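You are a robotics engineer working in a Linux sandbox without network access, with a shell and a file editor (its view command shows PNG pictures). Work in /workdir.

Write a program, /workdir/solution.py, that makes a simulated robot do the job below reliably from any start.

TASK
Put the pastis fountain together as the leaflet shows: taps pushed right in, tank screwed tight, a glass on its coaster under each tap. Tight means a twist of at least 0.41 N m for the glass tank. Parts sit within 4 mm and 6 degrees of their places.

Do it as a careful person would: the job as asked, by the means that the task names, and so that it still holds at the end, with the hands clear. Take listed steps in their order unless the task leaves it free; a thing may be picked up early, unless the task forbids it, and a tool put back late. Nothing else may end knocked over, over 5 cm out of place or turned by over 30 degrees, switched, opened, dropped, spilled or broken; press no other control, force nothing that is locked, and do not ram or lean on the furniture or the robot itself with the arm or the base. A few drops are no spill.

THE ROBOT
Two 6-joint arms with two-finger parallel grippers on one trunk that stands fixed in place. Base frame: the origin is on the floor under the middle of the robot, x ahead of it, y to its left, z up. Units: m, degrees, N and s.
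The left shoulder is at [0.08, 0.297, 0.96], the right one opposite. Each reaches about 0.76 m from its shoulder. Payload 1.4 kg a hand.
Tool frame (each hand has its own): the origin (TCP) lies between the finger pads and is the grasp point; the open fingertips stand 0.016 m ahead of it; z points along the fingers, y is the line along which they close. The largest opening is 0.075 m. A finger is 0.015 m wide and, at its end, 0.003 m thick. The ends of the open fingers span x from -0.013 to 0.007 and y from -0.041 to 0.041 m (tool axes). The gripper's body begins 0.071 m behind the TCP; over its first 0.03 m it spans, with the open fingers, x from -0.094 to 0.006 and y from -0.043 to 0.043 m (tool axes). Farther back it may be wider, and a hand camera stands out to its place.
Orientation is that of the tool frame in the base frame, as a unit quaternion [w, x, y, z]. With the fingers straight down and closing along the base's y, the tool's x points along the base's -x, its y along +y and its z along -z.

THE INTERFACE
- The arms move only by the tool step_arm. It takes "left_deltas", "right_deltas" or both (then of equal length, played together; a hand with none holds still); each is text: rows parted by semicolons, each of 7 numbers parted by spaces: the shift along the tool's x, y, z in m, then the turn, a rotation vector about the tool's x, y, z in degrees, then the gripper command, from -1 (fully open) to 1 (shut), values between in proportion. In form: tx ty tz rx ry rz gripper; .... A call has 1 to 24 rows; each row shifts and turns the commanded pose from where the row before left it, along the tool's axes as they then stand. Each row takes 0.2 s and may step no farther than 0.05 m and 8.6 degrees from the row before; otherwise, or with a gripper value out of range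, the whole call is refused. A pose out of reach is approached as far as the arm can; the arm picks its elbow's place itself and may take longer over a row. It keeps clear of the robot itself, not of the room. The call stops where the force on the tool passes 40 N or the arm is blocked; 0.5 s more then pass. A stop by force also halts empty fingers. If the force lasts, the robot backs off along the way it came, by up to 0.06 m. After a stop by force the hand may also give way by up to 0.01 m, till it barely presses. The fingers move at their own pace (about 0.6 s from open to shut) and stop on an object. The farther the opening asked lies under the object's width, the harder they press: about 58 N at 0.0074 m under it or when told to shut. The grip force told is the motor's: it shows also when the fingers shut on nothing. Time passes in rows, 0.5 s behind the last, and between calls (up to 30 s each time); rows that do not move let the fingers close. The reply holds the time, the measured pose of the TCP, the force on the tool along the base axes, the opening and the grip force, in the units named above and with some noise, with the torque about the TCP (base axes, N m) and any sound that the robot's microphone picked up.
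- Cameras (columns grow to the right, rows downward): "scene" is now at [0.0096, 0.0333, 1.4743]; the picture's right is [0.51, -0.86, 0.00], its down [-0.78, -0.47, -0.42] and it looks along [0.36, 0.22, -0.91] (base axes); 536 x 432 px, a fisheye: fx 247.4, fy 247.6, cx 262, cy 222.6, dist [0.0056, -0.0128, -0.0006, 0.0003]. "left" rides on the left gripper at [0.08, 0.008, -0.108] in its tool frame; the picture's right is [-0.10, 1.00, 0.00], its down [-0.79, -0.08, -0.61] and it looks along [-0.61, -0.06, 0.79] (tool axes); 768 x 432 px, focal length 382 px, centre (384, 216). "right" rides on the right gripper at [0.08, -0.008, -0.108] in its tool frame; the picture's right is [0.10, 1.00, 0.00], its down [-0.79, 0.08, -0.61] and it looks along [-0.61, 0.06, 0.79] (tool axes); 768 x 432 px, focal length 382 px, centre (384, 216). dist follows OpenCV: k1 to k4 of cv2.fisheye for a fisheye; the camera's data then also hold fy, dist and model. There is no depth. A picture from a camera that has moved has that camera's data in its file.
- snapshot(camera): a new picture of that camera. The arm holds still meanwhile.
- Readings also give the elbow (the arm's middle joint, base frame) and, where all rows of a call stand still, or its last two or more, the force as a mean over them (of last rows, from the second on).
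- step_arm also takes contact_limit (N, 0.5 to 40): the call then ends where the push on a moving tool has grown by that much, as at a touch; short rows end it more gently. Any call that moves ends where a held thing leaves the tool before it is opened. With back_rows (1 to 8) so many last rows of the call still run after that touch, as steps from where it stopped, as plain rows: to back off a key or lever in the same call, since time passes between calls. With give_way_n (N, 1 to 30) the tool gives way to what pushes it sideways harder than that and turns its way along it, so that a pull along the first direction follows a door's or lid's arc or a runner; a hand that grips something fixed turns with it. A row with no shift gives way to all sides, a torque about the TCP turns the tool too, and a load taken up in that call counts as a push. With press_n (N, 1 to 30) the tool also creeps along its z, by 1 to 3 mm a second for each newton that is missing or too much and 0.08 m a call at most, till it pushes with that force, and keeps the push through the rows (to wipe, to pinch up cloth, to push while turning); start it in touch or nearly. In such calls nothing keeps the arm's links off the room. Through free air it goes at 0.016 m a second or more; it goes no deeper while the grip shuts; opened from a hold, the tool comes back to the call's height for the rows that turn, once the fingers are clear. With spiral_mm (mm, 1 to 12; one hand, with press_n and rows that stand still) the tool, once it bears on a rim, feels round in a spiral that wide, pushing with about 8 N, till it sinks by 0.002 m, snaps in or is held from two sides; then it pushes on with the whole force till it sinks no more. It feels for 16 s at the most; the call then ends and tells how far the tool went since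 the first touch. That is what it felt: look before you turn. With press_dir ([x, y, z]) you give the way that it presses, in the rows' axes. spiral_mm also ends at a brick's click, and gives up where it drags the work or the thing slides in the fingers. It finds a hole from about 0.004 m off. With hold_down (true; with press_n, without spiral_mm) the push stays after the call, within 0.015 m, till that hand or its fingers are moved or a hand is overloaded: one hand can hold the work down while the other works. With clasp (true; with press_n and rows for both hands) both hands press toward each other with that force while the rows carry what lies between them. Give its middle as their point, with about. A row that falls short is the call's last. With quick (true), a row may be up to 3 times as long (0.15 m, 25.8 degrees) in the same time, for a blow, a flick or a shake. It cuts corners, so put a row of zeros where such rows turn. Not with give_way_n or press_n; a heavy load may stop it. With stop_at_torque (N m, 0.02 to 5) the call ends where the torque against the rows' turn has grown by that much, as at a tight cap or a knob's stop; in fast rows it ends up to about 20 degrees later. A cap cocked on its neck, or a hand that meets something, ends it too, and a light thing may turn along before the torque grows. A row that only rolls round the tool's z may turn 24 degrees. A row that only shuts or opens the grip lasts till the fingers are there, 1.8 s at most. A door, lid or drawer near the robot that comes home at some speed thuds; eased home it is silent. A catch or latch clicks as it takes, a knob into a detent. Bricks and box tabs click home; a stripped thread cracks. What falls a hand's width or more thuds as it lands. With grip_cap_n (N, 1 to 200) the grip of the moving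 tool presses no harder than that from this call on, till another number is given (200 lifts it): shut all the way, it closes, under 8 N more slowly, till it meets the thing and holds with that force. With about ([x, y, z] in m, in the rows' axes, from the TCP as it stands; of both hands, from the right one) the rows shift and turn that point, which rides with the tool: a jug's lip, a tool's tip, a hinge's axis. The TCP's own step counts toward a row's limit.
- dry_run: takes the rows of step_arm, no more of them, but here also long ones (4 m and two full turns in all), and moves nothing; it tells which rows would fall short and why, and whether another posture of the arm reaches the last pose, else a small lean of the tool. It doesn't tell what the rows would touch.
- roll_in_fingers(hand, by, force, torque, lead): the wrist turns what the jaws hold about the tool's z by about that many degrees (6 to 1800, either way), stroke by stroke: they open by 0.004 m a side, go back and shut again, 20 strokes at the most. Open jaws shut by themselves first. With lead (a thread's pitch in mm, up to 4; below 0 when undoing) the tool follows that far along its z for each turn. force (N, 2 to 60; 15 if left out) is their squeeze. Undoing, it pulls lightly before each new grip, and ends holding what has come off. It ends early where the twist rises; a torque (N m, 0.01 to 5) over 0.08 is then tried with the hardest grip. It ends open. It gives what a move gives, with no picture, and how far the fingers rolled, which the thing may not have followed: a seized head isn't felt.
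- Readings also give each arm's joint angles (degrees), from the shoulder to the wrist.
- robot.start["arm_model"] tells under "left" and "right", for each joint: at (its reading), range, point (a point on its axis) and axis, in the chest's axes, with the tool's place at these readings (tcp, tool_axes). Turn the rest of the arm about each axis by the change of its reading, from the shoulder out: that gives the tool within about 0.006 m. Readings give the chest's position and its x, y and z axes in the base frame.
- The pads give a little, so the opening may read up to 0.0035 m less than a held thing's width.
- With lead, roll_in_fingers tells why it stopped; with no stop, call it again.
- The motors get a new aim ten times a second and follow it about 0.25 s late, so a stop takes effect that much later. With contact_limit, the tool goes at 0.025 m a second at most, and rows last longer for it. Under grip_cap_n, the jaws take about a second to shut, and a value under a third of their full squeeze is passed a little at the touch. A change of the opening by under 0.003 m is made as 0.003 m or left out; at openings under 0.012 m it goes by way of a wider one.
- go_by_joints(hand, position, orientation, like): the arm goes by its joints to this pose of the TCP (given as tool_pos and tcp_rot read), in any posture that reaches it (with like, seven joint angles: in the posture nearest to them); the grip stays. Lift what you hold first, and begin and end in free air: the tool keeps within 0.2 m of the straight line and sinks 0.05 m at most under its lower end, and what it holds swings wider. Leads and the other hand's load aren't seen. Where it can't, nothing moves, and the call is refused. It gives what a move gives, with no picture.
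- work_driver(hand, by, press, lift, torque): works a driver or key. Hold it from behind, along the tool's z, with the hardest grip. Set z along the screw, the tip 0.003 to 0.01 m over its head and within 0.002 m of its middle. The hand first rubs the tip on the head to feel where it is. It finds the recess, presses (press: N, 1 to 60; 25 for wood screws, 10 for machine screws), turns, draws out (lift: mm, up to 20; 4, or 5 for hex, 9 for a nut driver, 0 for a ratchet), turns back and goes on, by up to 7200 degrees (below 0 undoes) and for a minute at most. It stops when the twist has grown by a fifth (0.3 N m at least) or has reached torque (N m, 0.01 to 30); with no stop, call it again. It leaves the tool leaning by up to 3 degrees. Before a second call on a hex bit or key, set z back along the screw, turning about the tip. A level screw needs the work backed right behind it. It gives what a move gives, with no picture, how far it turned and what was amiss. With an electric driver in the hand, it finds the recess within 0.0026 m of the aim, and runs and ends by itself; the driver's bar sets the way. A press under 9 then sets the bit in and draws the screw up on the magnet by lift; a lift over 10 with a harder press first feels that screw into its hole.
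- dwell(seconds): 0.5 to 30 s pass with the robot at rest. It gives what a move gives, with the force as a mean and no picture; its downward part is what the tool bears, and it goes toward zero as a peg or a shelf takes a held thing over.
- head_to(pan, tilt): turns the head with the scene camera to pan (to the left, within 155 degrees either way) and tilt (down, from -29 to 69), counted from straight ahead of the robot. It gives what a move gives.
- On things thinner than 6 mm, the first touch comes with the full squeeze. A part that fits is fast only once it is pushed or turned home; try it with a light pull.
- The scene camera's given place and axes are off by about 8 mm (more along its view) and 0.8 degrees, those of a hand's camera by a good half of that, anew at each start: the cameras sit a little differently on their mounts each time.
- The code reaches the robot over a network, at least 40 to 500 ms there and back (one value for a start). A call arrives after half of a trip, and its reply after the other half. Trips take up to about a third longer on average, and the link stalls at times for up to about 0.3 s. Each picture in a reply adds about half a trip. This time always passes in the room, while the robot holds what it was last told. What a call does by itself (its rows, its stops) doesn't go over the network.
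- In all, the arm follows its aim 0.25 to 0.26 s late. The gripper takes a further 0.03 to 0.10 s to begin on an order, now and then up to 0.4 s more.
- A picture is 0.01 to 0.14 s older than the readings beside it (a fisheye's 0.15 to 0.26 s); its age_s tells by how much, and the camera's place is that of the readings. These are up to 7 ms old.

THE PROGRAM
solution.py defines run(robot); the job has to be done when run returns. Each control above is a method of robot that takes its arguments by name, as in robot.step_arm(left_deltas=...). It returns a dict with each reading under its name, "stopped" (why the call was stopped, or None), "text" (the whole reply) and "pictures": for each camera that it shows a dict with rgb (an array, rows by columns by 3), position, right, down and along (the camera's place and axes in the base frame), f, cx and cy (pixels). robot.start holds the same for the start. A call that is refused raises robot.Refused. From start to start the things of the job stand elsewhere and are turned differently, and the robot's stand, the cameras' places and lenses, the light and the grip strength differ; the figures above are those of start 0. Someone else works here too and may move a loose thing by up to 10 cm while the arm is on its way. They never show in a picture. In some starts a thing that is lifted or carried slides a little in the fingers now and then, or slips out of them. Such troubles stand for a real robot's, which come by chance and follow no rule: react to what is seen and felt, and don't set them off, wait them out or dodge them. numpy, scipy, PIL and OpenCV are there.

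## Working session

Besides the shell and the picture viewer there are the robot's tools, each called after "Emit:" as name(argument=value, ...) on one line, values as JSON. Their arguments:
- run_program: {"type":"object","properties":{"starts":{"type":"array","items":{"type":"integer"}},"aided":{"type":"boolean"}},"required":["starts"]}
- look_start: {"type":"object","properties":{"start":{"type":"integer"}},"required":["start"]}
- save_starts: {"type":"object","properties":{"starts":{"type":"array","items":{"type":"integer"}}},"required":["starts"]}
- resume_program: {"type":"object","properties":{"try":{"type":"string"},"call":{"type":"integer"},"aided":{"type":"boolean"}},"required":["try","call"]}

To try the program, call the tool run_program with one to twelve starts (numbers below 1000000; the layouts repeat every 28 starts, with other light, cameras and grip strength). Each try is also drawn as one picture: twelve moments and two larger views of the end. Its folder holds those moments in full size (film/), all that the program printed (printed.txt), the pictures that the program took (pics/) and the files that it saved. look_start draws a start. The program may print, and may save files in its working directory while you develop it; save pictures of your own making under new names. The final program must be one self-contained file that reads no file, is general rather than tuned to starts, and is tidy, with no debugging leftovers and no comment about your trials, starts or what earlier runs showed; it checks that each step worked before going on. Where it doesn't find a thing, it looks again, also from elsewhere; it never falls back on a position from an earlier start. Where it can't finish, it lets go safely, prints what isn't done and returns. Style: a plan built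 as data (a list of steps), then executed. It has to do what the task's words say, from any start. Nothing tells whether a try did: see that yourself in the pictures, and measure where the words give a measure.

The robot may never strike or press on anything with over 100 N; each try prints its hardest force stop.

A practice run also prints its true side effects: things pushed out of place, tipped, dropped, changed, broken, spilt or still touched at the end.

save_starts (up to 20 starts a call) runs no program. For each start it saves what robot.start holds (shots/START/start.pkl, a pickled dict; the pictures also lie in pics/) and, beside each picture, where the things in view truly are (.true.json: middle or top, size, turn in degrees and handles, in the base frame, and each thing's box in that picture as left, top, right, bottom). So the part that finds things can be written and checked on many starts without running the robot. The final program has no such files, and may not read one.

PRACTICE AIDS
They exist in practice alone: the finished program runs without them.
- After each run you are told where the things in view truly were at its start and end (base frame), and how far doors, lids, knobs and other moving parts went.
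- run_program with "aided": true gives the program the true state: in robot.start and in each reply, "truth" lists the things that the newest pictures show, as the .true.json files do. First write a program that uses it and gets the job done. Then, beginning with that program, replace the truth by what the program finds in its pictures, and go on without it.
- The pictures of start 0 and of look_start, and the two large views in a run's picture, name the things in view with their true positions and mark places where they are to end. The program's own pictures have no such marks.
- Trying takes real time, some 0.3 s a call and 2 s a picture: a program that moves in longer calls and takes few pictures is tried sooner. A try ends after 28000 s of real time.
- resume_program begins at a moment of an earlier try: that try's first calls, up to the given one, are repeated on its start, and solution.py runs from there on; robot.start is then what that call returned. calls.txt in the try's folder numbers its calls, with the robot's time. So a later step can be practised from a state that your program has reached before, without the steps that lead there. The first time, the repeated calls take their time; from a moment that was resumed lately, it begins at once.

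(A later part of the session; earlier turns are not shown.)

Emit:
run_program(starts=[166,198,208,210,213,214,216,217,219,220], aided=true)

```text
start 166: the program ran to its end; ended at 866 s after 552 calls; force stops 0; side effects: none; picture: runs/032_start166/film.png
truly, at the start (base frame, m): fountain foot middle [0.494, 0.178, 0.811], turned -90.0 degrees; blue coaster middle [0.394, 0.353, 0.749], turned -90.0 degrees; blue coaster middle [0.359, 0.034, 0.749], turned 66.0 degrees; pastis glass middle [0.535, 0.363, 0.779], turned -43.0 degrees; pastis glass middle [0.515, -0.018, 0.779], turned 109.0 degrees; tap block middle [0.355, 0.289, 0.762], turned -10.0 degrees; little tap middle [0.394, -0.107, 0.771], turned -90.0 degrees; little tap middle [0.474, -0.107, 0.771], turned -90.0 degrees; rubber seal middle [0.394, 0.538, 0.754], turned -90.0 degrees; ice sieve middle [0.533, -0.136, 0.763], turned 172.0 degrees; fountain lid middle [0.516, -0.243, 0.763], turned 114.0 degrees; glass tank middle [0.516, 0.579, 0.792], turned 87.0 degrees; yellow parts board middle [0.509, 0.178, 0.749], turned -90.0 degrees
truly, at the end (base frame, m): fountain foot middle [0.46, 0.153, 0.811], turned -129.0 degrees; blue coaster middle [0.504, 0.209, 0.767], turned -99.0 degrees; blue coaster middle [0.415, 0.099, 0.767], turned 72.0 degrees; pastis glass middle [0.505, 0.21, 0.801], turned -38.0 degrees; pastis glass middle [0.417, 0.1, 0.801], turned 131.0 degrees; tap block middle [0.46, 0.153, 0.884], turned -132.0 degrees; little tap middle [0.43, 0.12, 0.88], turned -131.0 degrees; ice sieve middle [0.461, 0.154, 0.987], turned -169.0 degrees; fountain lid middle [0.461, 0.154, 1.023], turned 149.0 degrees; glass tank middle [0.46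, 0.153, 0.946], turned -119.0 degrees
The fountain is assembled.
done: ['lid'] [] calls 552 real 2372 cpu 192 mem 382

start 198: the program ran to its end; ended at 901 s after 578 calls; force stops 0; side effects: none; picture: runs/032_start198/film.png
truly, at the start (base frame, m): fountain foot middle [0.502, 0.175, 0.811], turned -90.0 degrees; blue coaster middle [0.36, 0.265, 0.749], turned 144.0 degrees; blue coaster middle [0.392, 0.032, 0.749], turned 107.0 degrees; pastis glass middle [0.548, 0.376, 0.779], turned -115.0 degrees; pastis glass middle [0.479, -0.025, 0.779], turned 2.0 degrees; tap block middle [0.355, 0.654, 0.745], turned -177.0 degrees; little tap middle [0.402, -0.11, 0.771], turned -90.0 degrees; little tap middle [0.482, -0.11, 0.771], turned -90.0 degrees; rubber seal middle [0.402, 0.535, 0.754], turned -90.0 degrees; ice sieve middle [0.503, -0.283, 0.758], turned 168.0 degrees; fountain lid middle [0.38, -0.236, 0.763], turned 86.0 degrees; glass tank middle [0.544, 0.48, 0.792], turned 91.0 degrees
truly, at the end (base frame, m): fountain foot middle [0.468, 0.149, 0.811], turned -170.0 degrees; blue coaster middle [0.538, 0.161, 0.767], turned 139.0 degrees; blue coaster middle [0.397, 0.136, 0.767], turned 94.0 degrees; pastis glass middle [0.397, 0.135, 0.801], turned 26.0 degrees; tap block middle [0.468, 0.149, 0.884], turned 7.0 degrees; little tap middle [0.424, 0.144, 0.88], turned -173.0 degrees; ice sieve middle [0.467, 0.15, 0.987], turned -140.0 degrees; fountain lid middle [0.467, 0.15, 1.023], turned 122.0 degrees; glass tank middle [0.468, 0.149, 0.946], turned -105.0 degrees
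The fountain is assembled.
done: ['lid'] [] calls 578 real 2587 cpu 240 mem 429

start 208: the program ran to its end; ended at 875 s after 631 calls; force stops 0; side effects: none; picture: runs/032_start208/film.png
truly, at the start (base frame, m): fountain foot middle [0.587, 0.033, 0.811], turned 1.0 degrees; blue coaster middle [0.422, 0.354, 0.749], turned -42.0 degrees; blue coaster middle [0.393, -0.032, 0.746], turned 107.0 degrees; pastis glass middle [0.552, 0.257, 0.779], turned -90.0 degrees; pastis glass middle [0.547, -0.085, 0.779], turned 95.0 degrees; tap block middle [0.427, 0.492, 0.762], turned 157.0 degrees; little tap middle [0.452, -0.21, 0.771], turned -90.0 degrees; little tap middle [0.532, -0.21, 0.771], turned -90.0 degrees; rubber seal middle [0.452, 0.435, 0.754], turned -90.0 degrees; ice sieve middle [0.506, -0.35, 0.763], turned 176.0 degrees; fountain lid middle [0.417, -0.298, 0.763], turned 152.0 degrees; glass tank middle [0.599, 0.42, 0.792], turned 124.0 degrees; yellow parts board middle [0.567, 0.075, 0.749], turned -90.0 degrees
truly, at the end (base frame, m): fountain foot middle [0.517, 0.094, 0.811], turned 40.0 degrees; blue coaster middle [0.461, 0.047, 0.767], turned -21.0 degrees; blue coaster middle [0.571, 0.14, 0.767], turned 161.0 degrees; pastis glass middle [0.571, 0.139, 0.801], turned -65.0 degrees; pastis glass middle [0.463, 0.049, 0.801], turned 105.0 degrees; tap block middle [0.517, 0.093, 0.884], turned 38.0 degrees; little tap middle [0.482, 0.067, 0.88], turned -144.0 degrees; ice sieve middle [0.517, 0.094, 0.987], turned -130.0 degrees; fountain lid middle [0.517, 0.094, 1.023], turned -170.0 degrees; glass tank middle [0.517, 0.093, 0.946], turned 144.0 degrees
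The fountain is assembled.
done: ['lid'] [] calls 631 real 2393 cpu 189 mem 374

start 210: the program ran to its end; ended at 2029 s after 1142 calls; force stops 1, the hardest at 40 N; side effects: none; picture: runs/032_start210/film.png
truly, at the start (base frame, m): fountain foot middle [0.578, 0.033, 0.811], turned 18.0 degrees; blue coaster middle [0.419, 0.188, 0.749], turned 151.0 degrees; blue coaster middle [0.389, -0.095, 0.749], turned 52.0 degrees; pastis glass middle [0.536, 0.248, 0.779], turned -90.0 degrees; pastis glass middle [0.506, -0.133, 0.779], turned -44.0 degrees; tap block middle [0.436, 0.36, 0.762], turned -148.0 degrees; little tap middle [0.433, -0.218, 0.771], turned -90.0 degrees; little tap middle [0.513, -0.219, 0.771], turned -90.0 degrees; rubber seal middle [0.437, 0.427, 0.754], turned -90.0 degrees; ice sieve middle [0.468, -0.346, 0.763], turned -16.0 degrees; fountain lid middle [0.584, -0.237, 0.763], turned -66.0 degrees; glass tank middle [0.542, 0.376, 0.792], turned -90.0 degrees; yellow parts board middle [0.55, 0.066, 0.749], turned -90.0 degrees
truly, at the end (base frame, m): fountain foot middle [0.495, 0.072, 0.811], turned 9.0 degrees; blue coaster middle [0.424, 0.06, 0.767], turned 146.0 degrees; blue coaster middle [0.565, 0.084, 0.767], turned 78.0 degrees; pastis glass middle [0.564, 0.085, 0.801], turned -95.0 degrees; pastis glass middle [0.424, 0.061, 0.801], turned -34.0 degrees; tap block middle [0.495, 0.072, 0.884], turned -174.0 degrees; little tap middle [0.539, 0.077, 0.88], turned 6.0 degrees; little tap middle [0.451, 0.068, 0.88], turned -175.0 degrees; rubber seal middle [0.548, -0.001, 0.744], turned 82.0 degrees; ice sieve middle [0.494, 0.072, 0.988], turned 24.0 degrees; fountain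 lid middle [0.494, 0.072, 1.023], turned -57.0 degrees; glass tank middle [0.495, 0.072, 0.946], turned -23.0 degrees
The fountain is assembled.
done: ['lid'] ['foot: the left arm was stopped in row 6 (left hand): the arm was blocked; the commanded pose is now the measured one', 'foot: the left arm was stopped in row 2 (left hand): the force on the tool passed its limit at 40 N (the readings are from after the stop); the commanded pose is now the measured one', 'foot: the foot is not where it was', 'first glass: the glass is not where it was', 'tank: the block is not where it was', 'tank: the tank is not where it was'] calls 1142 real 3928 cpu 394 mem 517

start 213: the program ran to its end; ended at 647 s after 387 calls; force stops 0; side effects: none; picture: runs/032_start213/film.png
truly, at the start (base frame, m): fountain foot middle [0.495, 0.115, 0.811], turned -2.0 degrees; blue coaster middle [0.422, 0.345, 0.749], turned -70.0 degrees; blue coaster middle [0.415, -0.005, 0.749], turned 132.0 degrees; pastis glass middle [0.515, 0.301, 0.779], turned 73.0 degrees; pastis glass middle [0.533, 0.006, 0.779], turned -90.0 degrees; tap block middle [0.395, 0.493, 0.762], turned 175.0 degrees; little tap middle [0.433, -0.097, 0.771], turned -90.0 degrees; little tap middle [0.513, -0.097, 0.771], turned -90.0 degrees; rubber seal middle [0.431, 0.548, 0.754], turned -90.0 degrees; ice sieve middle [0.554, -0.239, 0.763], turned 127.0 degrees; fountain lid middle [0.423, -0.265, 0.759], turned -176.0 degrees; glass tank middle [0.529, 0.441, 0.792], turned 101.0 degrees; yellow parts board middle [0.547, 0.188, 0.749], turned -90.0 degrees
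truly, at the end (base frame, m): fountain foot middle [0.495, 0.116, 0.811], turned -2.0 degrees; blue coaster middle [0.424, 0.118, 0.767], turned -102.0 degrees; blue coaster middle [0.568, 0.113, 0.767], turned 146.0 degrees; pastis glass middle [0.54, 0.264, 0.767], turned 84.0 degrees; pastis glass middle [0.585, 0.188, 0.777], turned 5.0 degrees; tap block middle [0.395, 0.493, 0.762], turned 175.0 degrees; little tap middle [0.433, -0.097, 0.771], turned -90.0 degrees; little tap middle [0.513, -0.097, 0.771], turned -90.0 degrees; rubber seal middle [0.431, 0.548, 0.754], turned -90.0 degrees; ice sieve middle [0.554, -0.239, 0.763], turned 127.0 degrees; fountain lid middle [0.423, -0.266, 0.759], turned -175.0 degrees; glass tank middle [0.53, 0.442, 0.792], turned 101.0 degrees
Stopped because the glass does not go into its seat.
Not done: first glass, second glass, tap block, first tap, second tap, seal, tank, sieve, lid
done: ['second coaster'] ['first glass: the glass is not where it was', 'first glass: the glass cannot be found', 'first glass: the foot is not where it was', 'first glass: the glass does not show in the hand', 'first glass: the glass does not show in the hand', 'first glass: the glass does not go into its seat'] calls 387 real 1866 cpu 216 mem 410

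start 214: the program ran to its end; ended at 882 s after 582 calls; force stops 0; side effects: none; picture: runs/032_start214/film.png
truly, at the start (base frame, m): fountain foot middle [0.491, 0.03, 0.811], turned 103.0 degrees; blue coaster middle [0.369, 0.088, 0.749], turned -93.0 degrees; blue coaster middle [0.357, -0.062, 0.749], turned -124.0 degrees; pastis glass middle [0.529, 0.231, 0.779], turned 64.0 degrees; pastis glass middle [0.496, -0.172, 0.779], turned 174.0 degrees; tap block middle [0.382, 0.469, 0.76], turned -128.0 degrees; little tap middle [0.383, -0.265, 0.771], turned -91.0 degrees; little tap middle [0.463, -0.266, 0.771], turned -91.0 degrees; rubber seal middle [0.391, 0.38, 0.754], turned -91.0 degrees; ice sieve middle [0.519, -0.354, 0.763], turned 56.0 degrees; fountain lid middle [0.379, -0.159, 0.763], turned 174.0 degrees; glass tank middle [0.395, 0.281, 0.792], turned 69.0 degrees; yellow parts board middle [0.502, 0.019, 0.749], turned -91.0 degrees
truly, at the end (base frame, m): fountain foot middle [0.449, 0.005, 0.811], turned 89.0 degrees; blue coaster middle [0.451, 0.078, 0.767], turned -153.0 degrees; blue coaster middle [0.448, -0.066, 0.767], turned -80.0 degrees; pastis glass middle [0.454, 0.079, 0.801], turned 4.0 degrees; pastis glass middle [0.449, -0.066, 0.801], turned -130.0 degrees; tap block middle [0.449, 0.005, 0.884], turned -94.0 degrees; little tap middle [0.452, 0.049, 0.88], turned 86.0 degrees; little tap middle [0.447, -0.038, 0.88], turned -93.0 degrees; ice sieve middle [0.449, 0.006, 0.987], turned 98.0 degrees; fountain lid middle [0.449, 0.006, 1.023], turned -160.0 degrees; glass tank middle [0.449, 0.005, 0.946], turned -124.0 degrees
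The fountain is assembled.
done: ['lid'] ['first glass: the glass is not in its seat'] calls 582 real 2426 cpu 206 mem 514

start 216: the program ran to its end; ended at 932 s after 582 calls; force stops 0; side effects: none; picture: runs/032_start216/film.png
truly, at the start (base frame, m): fountain foot middle [0.592, 0.116, 0.811], turned 151.0 degrees; blue coaster middle [0.434, 0.346, 0.749], turned 153.0 degrees; blue coaster middle [0.397, 0.012, 0.747], turned -27.0 degrees; pastis glass middle [0.552, 0.307, 0.779], turned -90.0 degrees; pastis glass middle [0.552, -0.057, 0.779], turned -90.0 degrees; tap block middle [0.409, 0.223, 0.762], turned -92.0 degrees; little tap middle [0.452, -0.16, 0.771], turned -90.0 degrees; little tap middle [0.532, -0.16, 0.771], turned -90.0 degrees; rubber seal middle [0.452, 0.485, 0.754], turned -90.0 degrees; ice sieve middle [0.561, -0.288, 0.763], turned 1.0 degrees; fountain lid middle [0.419, -0.309, 0.763], turned 22.0 degrees; glass tank middle [0.566, 0.528, 0.792], turned -49.0 degrees; yellow parts board middle [0.567, 0.125, 0.749], turned -90.0 degrees
truly, at the end (base frame, m): fountain foot middle [0.519, 0.125, 0.811], turned -140.0 degrees; blue coaster middle [0.463, 0.078, 0.767], turned 162.0 degrees; blue coaster middle [0.574, 0.171, 0.767], turned 19.0 degrees; pastis glass middle [0.575, 0.17, 0.801], turned -65.0 degrees; pastis glass middle [0.463, 0.079, 0.801], turned -80.0 degrees; tap block middle [0.519, 0.125, 0.884], turned -143.0 degrees; little tap middle [0.483, 0.099, 0.88], turned -145.0 degrees; ice sieve middle [0.518, 0.125, 0.987], turned 40.0 degrees; fountain lid middle [0.518, 0.125, 1.023], turned 56.0 degrees; glass tank middle [0.519, 0.125, 0.946], turned 111.0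 degrees
The fountain is assembled.
done: ['lid'] [] calls 582 real 2448 cpu 209 mem 347

start 217: the program ran to its end; ended at 813 s after 541 calls; force stops 0; side effects: none; picture: runs/032_start217/film.png
truly, at the start (base frame, m): fountain foot middle [0.493, 0.013, 0.811], turned -91.0 degrees; blue coaster middle [0.353, 0.147, 0.749], turned -163.0 degrees; blue coaster middle [0.373, -0.132, 0.749], turned 167.0 degrees; pastis glass middle [0.496, 0.205, 0.779], turned 126.0 degrees; pastis glass middle [0.52, -0.164, 0.779], turned 155.0 degrees; tap block middle [0.481, 0.429, 0.762], turned -30.0 degrees; little tap middle [0.388, -0.27, 0.771], turned -91.0 degrees; little tap middle [0.468, -0.271, 0.771], turned -91.0 degrees; rubber seal middle [0.4, 0.375, 0.754], turned -91.0 degrees; ice sieve middle [0.532, -0.344, 0.763], turned -112.0 degrees; fountain lid middle [0.391, -0.406, 0.763], turned -154.0 degrees; glass tank middle [0.504, 0.323, 0.792], turned -91.0 degrees; yellow parts board middle [0.508, 0.013, 0.749], turned -91.0 degrees
truly, at the end (base frame, m): fountain foot middle [0.425, 0.039, 0.811], turned -102.0 degrees; blue coaster middle [0.439, 0.11, 0.767], turned 140.0 degrees; blue coaster middle [0.411, -0.031, 0.767], turned -158.0 degrees; pastis glass middle [0.441, 0.109, 0.801], turned 85.0 degrees; pastis glass middle [0.413, -0.029, 0.801], turned -155.0 degrees; tap block middle [0.425, 0.039, 0.884], turned -104.0 degrees; little tap middle [0.414, -0.003, 0.88], turned -104.0 degrees; little tap middle [0.436, 0.082, 0.88], turned 76.0 degrees; rubber seal middle [0.425, 0.039, 0.893], turned 163.0 degrees; ice sieve middle [0.424, 0.039, 0.987], turned -57.0 degrees; fountain lid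 middle [0.424, 0.039, 1.023], turned -93.0 degrees; glass tank middle [0.425, 0.039, 0.946], turned 81.0 degrees
The fountain is assembled.
done: ['lid'] ['tap block: the block is not where it was'] calls 541 real 2282 cpu 191 mem 493

start 219: the program ran to its end; ended at 988 s after 612 calls; force stops 0; side effects: none; picture: runs/032_start219/film.png
truly, at the start (base frame, m): fountain foot middle [0.502, 0.025, 0.811], turned -90.0 degrees; blue coaster middle [0.38, 0.102, 0.749], turned -75.0 degrees; blue coaster middle [0.345, -0.056, 0.747], turned 171.0 degrees; pastis glass middle [0.544, 0.202, 0.779], turned 41.0 degrees; pastis glass middle [0.502, -0.157, 0.779], turned -90.0 degrees; tap block middle [0.462, 0.462, 0.762], turned -78.0 degrees; little tap middle [0.402, -0.26, 0.771], turned -90.0 degrees; little tap middle [0.482, -0.26, 0.771], turned -90.0 degrees; rubber seal middle [0.402, 0.385, 0.754], turned -90.0 degrees; ice sieve middle [0.542, -0.383, 0.763], turned -36.0 degrees; fountain lid middle [0.425, -0.178, 0.763], turned 73.0 degrees; glass tank middle [0.507, 0.335, 0.792], turned -90.0 degrees; yellow parts board middle [0.517, 0.025, 0.749], turned -90.0 degrees
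truly, at the end (base frame, m): fountain foot middle [0.451, 0.003, 0.811], turned -110.0 degrees; blue coaster middle [0.428, -0.064, 0.767], turned -64.0 degrees; blue coaster middle [0.476, 0.071, 0.767], turned -105.0 degrees; pastis glass middle [0.477, 0.068, 0.801], turned -10.0 degrees; pastis glass middle [0.429, -0.062, 0.801], turned -65.0 degrees; tap block middle [0.451, 0.003, 0.884], turned -112.0 degrees; little tap middle [0.435, -0.038, 0.88], turned -112.0 degrees; little tap middle [0.468, 0.044, 0.88], turned 68.0 degrees; rubber seal middle [0.452, 0.004, 0.893], turned 172.0 degrees; ice sieve middle [0.452, 0.004, 0.987], turned 2.0 degrees; fountain lid middle [0.451, 0.004, 1.023], turned 77.0 degrees; glass tank middle [0.451, 0.003, 0.946], turned 88.0 degrees
The fountain is assembled.
done: ['lid'] ['second tap: the tap is not in its seat'] calls 612 real 2564 cpu 201 mem 491

start 220: the program ran to its end; ended at 1390 s after 503 calls; force stops 0; side effects: none; picture: runs/032_start220/film.png
truly, at the start (base frame, m): fountain foot middle [0.508, 0.194, 0.811], turned 7.0 degrees; blue coaster middle [0.404, 0.316, 0.749], turned 132.0 degrees; blue coaster middle [0.361, 0.058, 0.749], turned 31.0 degrees; pastis glass middle [0.515, 0.413, 0.779], turned 122.0 degrees; pastis glass middle [0.501, 0.068, 0.779], turned -176.0 degrees; tap block middle [0.398, 0.406, 0.762], turned 111.0 degrees; little tap middle [0.395, -0.106, 0.771], turned -90.0 degrees; little tap middle [0.475, -0.106, 0.771], turned -90.0 degrees; rubber seal middle [0.399, 0.539, 0.754], turned -90.0 degrees; ice sieve middle [0.501, -0.192, 0.763], turned 118.0 degrees; fountain lid middle [0.347, -0.273, 0.759], turned -90.0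 degrees; glass tank middle [0.505, 0.515, 0.792], turned -1.0 degrees; yellow parts board middle [0.512, 0.179, 0.749], turned -90.0 degrees
truly, at the end (base frame, m): fountain foot middle [0.508, 0.194, 0.811], turned 7.0 degrees; blue coaster middle [0.437, 0.184, 0.767], turned 110.0 degrees; blue coaster middle [0.579, 0.204, 0.767], turned 61.0 degrees; pastis glass middle [0.581, 0.203, 0.801], turned 100.0 degrees; pastis glass middle [0.439, 0.183, 0.801], turned -153.0 degrees; tap block middle [0.507, 0.194, 0.884], turned 7.0 degrees; little tap middle [0.551, 0.2, 0.88], turned 8.0 degrees; little tap middle [0.469, -0.109, 0.766], turned -93.0 degrees; rubber seal middle [0.399, 0.539, 0.754], turned -90.0 degrees; ice sieve middle [0.501, -0.192, 0.763], turned 118.0 degrees; fountain lid middle [0.347, -0.274, 0.759], turned -90.0 degrees; glass tank middle [0.504, 0.515, 0.792], turned -1.0 degrees
Stopped because no hand can bring the tap to its place.
Not done: second tap, seal, tank, sieve, lid
done: ['first tap'] ['first coaster: the coaster is not where it was', 'first tap: the tap is not where it was', 'first tap: the tap cannot be found', 'first tap: the tap cannot be found', 'first tap: the tap cannot be found', 'first tap: the tap cannot be found', 'second tap: no hand can bring the tap to its place', 'second tap: no hand can bring the tap to its place', 'second tap: no hand can bring the tap to its place', 'second tap: no hand can bring the tap to its place', 'second tap: no hand can bring the tap to its place', 'second tap: no hand can bring the tap to its place'] calls 503 real 2809 cpu 525 mem 479
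```

```bash
cd /workdir; ls; ls runs | tail -15; wc -l src/*; python3 dev/lg.py 032 | cut -c1-400 | head -80
```

```text
bak
dev
pics
runs
shots
solution.py
src
start0
029_start210
029_start211
029_start212
030_start208
031_start208
032_start166
032_start198
032_start208
032_start210
032_start213
032_start214
032_start216
032_start217
032_start219
032_start220
   190 src/p1_base.py
   180 src/p2_rig.py
   140 src/p3_shapes.py
   156 src/p4_parts.py
   147 src/p5_sight.py
   141 src/p6_calib.py
   180 src/p6a_search.py
   109 src/p7_room.py
   314 src/p8_holds.py
   649 src/p9_job.py
  2206 total
== start166 63 survey max err 5 | 63 foot: foL25/1 [0.457 0.154] 51 | 81 1coaster: coL10/0 a5 =-0.5/0.5 (-1 0 0) | 112 2coaster: coR30/0 a4 =-0.3/1.2 (0 1 0) | 141 1glass: glL20/0 a5 =2.8/0.9 (1 1 0) | 174 2glass: glR30/0 a5 =1.9/0.8 (2 1 0) | 204 block: blL20/0 a5 =-1.2/1.0 (-1 0 0) | 235 1tap: taL28/2 a6 =0.8/0.9 (0 0 -1) | 270 2tap: taR28/3 a5
   293 !! stopped in row 3 (right hand): the arm was blocked; the commanded pose is now the measured one None
 =1.4/0.4 (-2 -1 -1) | 301 seal: seL20/0 a5 =0.3/0.9 (0 0 0) | 328 tank: taL30/0 a5 a4 twist 62 ..12 6 14 35 61 81 =0.2/0.2 (0 0 1) | 490 sieve: siL45/0 a5 =-0.5/1.0 (-1 1 -2) | 519 lid: liR52/0 a3 =-2.2/4.8 (0 0 0)
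== start198 63 survey max err 6 | 63 foot: foL25/1 [0.464 0.148] 10 | 83 1coaster: coL10/0 a5 =-0.2/0.6 (-1 0 0) | 112 2coaster: coR30/0 a4 =-0.4/0.4 (0 0 0) | 138 1glass: glL30/0 a5 =1.5/1.2 (2 0 0) | 170 2glass: glL30/0 a5 =1.3/0.8 (0 -1 0) | 200 block: blL84/0 tilt87 a5 =0.1/0.2 (0 0 0) | 230 1tap: taL36/2 a7 a5 =0.0/0.8 (0 0 -1) | 289 2tap: taL28/0 a5 =0.4/0.8 (0 0 -1) | 322 seal: seL20/0 a5 =
== start208 63 survey max err 4 | 63 foot: foL34/0 [0.516 0.093] 40 | 83 1coaster: coL20/0 tilt19 a4 =-0.3/0.4 (-1 0 0) | 120 2coaster: coL30/0 a4 =-0.3/0.8 (-1 0 0) | 149 1glass: glL30/0 a6 =0.7/0.9 (0 0 0) | 180 2glass: glR30/0 a5 =1.0/1.2 (2 1 0) | 209 block: blL20/0 a5 =-0.5/0.5 (0 0 0) | 238 1tap: taL52/2 a5 =0.3/0.9 (0 0 -1) | 280 2tap: taR36/3 a8X a7 =0.5/0.2 (-1 0 -1) | 336 seal: seL30/0 a
== start210 63 survey max err 6 | 63 foot: foL34/1
   72 ?? truth fountain foot [0.567, 0.038, 0.812] 17.0 0
   73 !! stopped in row 6 (left hand): the arm was blocked; the commanded pose is now the measured one None
   73 TROUBLE Stopped('the left arm was stopped in row 6 (left hand): the arm was blocked; the commanded pose is now the measured one') stand>transfer>set_d
 | 73 foot: foL30/0 tilt9
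   77 !! stopped in row 2 (left hand): the force on the tool passed its limit at 40 N (the readings are from after the stop); the commanded pose is now the 
   77 TROUBLE Stopped('the left arm was stopped in row 2 (left hand): the force on the tool passed its limit at 40 N (the readings are from after the stop);
 | 77 foot: foL30/0 tilt9
   80 ?? truth fountain foot [0.561, 0.045, 0.811] 12.0 0
   80 TROUBLE Missing('the foot is not where it was') stand>transfer>take>grasp>refit
 | 80 foot:
   80 find foot [0.527 0.060 0.781]
   88 found [0.558 0.047 0.813] tilt 1 [0.561, 0.045, 0.811]
 foL30/0 [0.493 0.071] 9 | 113 1coaster: coL20/0 a6 a4 a5 a5 =-0.3/0.8 (-1 0 0) | 198 2coaster: coL30/0 a4 =-0.1/1.4 (0 -1 0) | 227 1glass: glL30/0
   230 ?? truth pastis glass [0.504, 0.295, 0.779] -90.0 0
   230 TROUBLE Missing('the glass is not where it was') fit>fetch>take>grasp>refit
 | 230 1glass:
   230 find glass [0.532 0.248 0.779]
   236 found [0.501 0.295 0.781] tilt 1 [0.504, 0.295, 0.779]
 glL30/0 a5 =1.2/2.0 (0 1 0) | 269 2glass: glR30/0 a5 =0.3/0.1 (1 0 0) | 299 block: blL20/0 a5 =-0.5/0.4 (0 0 0) | 335 1tap: taL52/2 a5 =0.7/0.5 (0 0 -1) | 376 2tap: taR28/3 a5 =0.3/0.4 (-1 1 -1) | 411 seal: seL20/0 a6 a5 =0.1/0.6 (-1 1 0) | 467 tank: taL30/0 a4 a4 a4 twist 138 ..4 7 -0 8 8 -0
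   772 ?? truth rubber seal [0.547, -0.001, 0.744] 82.0 0
   772 ?? truth glass tank [0.747, -0.321, 0.775] 29.0 50
 =8.6/0.0
   772 TROUBLE Missing('the block is not where it was') screw>verify>check>refit
 | 772 tank:
   772 find block [0.496 0.074 0.887]
   779 found [0.492 0.074 0.886] tilt 1 [0.494, 0.072, 0.884]
 taL38/0
   783 TROUBLE Missing('the tank is not where it was') screw>fetch>take>grasp>refit
 | 783 tank:
   783 find tank [0.496 0.074 0.957]
   833 found [0.742 -0.320 0.772] tilt 50 [0.747, -0.321, 0.775]
 taR52/0 tilt50 a4 twist 115 ..15 21 22 16 50 74 =0.1/0.2 (0 0 1) | 1086 sieve: siR45/0 a5 =-1.3/1.6 (0 0 0) | 1116 lid: liR52/0 a4 =-1.0/1.5 (0 0 -1)
== start213 63 survey max err 6 | 63 foot: [0.492 0.115] -2 | 63 1coaster: coL20/0 a3 =-0.3/0.4 (-1 0 0) | 86 2coaster: coL30/0 a4 =-0.6/1.6 (1 0 0) | 112 1glass: glL30/0
   122 !! stopped in row 6 (left hand): the held thing left the tool; the commanded pose is now the measured one None
   122 TROUBLE Missing('the glass is not where it was') fit>run>move>follow>send
 | 122 1glass:
   124 find glass [0.567 0.108 0.834]
   127 ?? truth pastis glass [0.57, 0.136, 0.798] -32.0 66
   175 TROUBLE in find Trouble('the glass cannot be found')
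   175 TROUBLE Trouble('the glass cannot be found') recover>find
 | 175 1glass:
   175 find glass [0.567 0.108 0.834]
   193 found [0.390 0.042 0.773] tilt 86 None
 glL30/0
   203 ?? truth pastis glass [0.57, 0.111, 0.806] -22.0 56
   204 TROUBLE Missing('the foot is not where it was') fit>run>tries>look>sight>refit
 | 204 1glass:
   204 find foot [0.494 0.113 0.814]
   207 ?? truth pastis glass [0.232, 0.484, 0.937] 119.0 28
   209 found [0.494 0.115 0.813] tilt 1 [0.495, 0.115, 0.811]
   212 ?? truth pastis glass [0.55, 0.126, 0.864] 77.0 49
   213 TROUBLE Trouble('the glass does not show in the hand') fit>run>tries>look>refit_load
 | 213 1glass:
   215 ?? truth pastis glass [0.57, 0.102, 0.811] 15.0 32
   217 ?? truth pastis glass [0.548, 0.116, 0.893] 74.0 47
   217 ?? truth pastis glass [0.549, 0.125, 0.799] 45.0 66
   218 TROUBLE Trouble('the glass does not show in the hand') fit>run>tries>look_from_above>refit_load
 | 218 1glass:
   220 ?? truth pastis glass [0.542, 0.103, 0.844] 73.0 46
   222 ?? truth pastis glass [0.541, 0.101, 0.871] 71.0 36
   225 ?? truth pastis glass [0.544, 0.102, 0.83] 74.0 43
   225 ?? truth pastis glass [0.562, 0.136, 0.799] 31.0 67
 a8X a8X a8X
   277 ?? truth pastis glass [0.546, 0.112, 0.831] 75.0 46
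   279 ?? truth pastis glass [0.543, 0.113, 0.866] 75.0 42
 a8X
   298 ?? truth pastis glass [0.545, 0.115, 0.839] 76.0 50
 a8X a8X a8X a8X
   373 TROUBLE Trouble('the glass does not go into its seat') fit>run>tries
   375 ?? truth pastis glass [0.548, 0.273, 0.816] 76.0 51
   375 ?? truth pastis glass [0.585, 0.188, 0.777] 5.0 103
   386 ?? truth pastis glass [0.54, 0.264, 0.767] 84.0 85

== start214 63 survey max err 5 | 63 foot: foL25/1 [0.447 0.003] -91 | 87 1coaster: coR30/0 a4 =-0.6/1.4 (1 0 0) | 114 2coaster: coL30/0 a4 =0.8/1.3 (1 0 0) | 143 1glass: glR30/0 a5 =3.9/0.6 (1 2 0)
```

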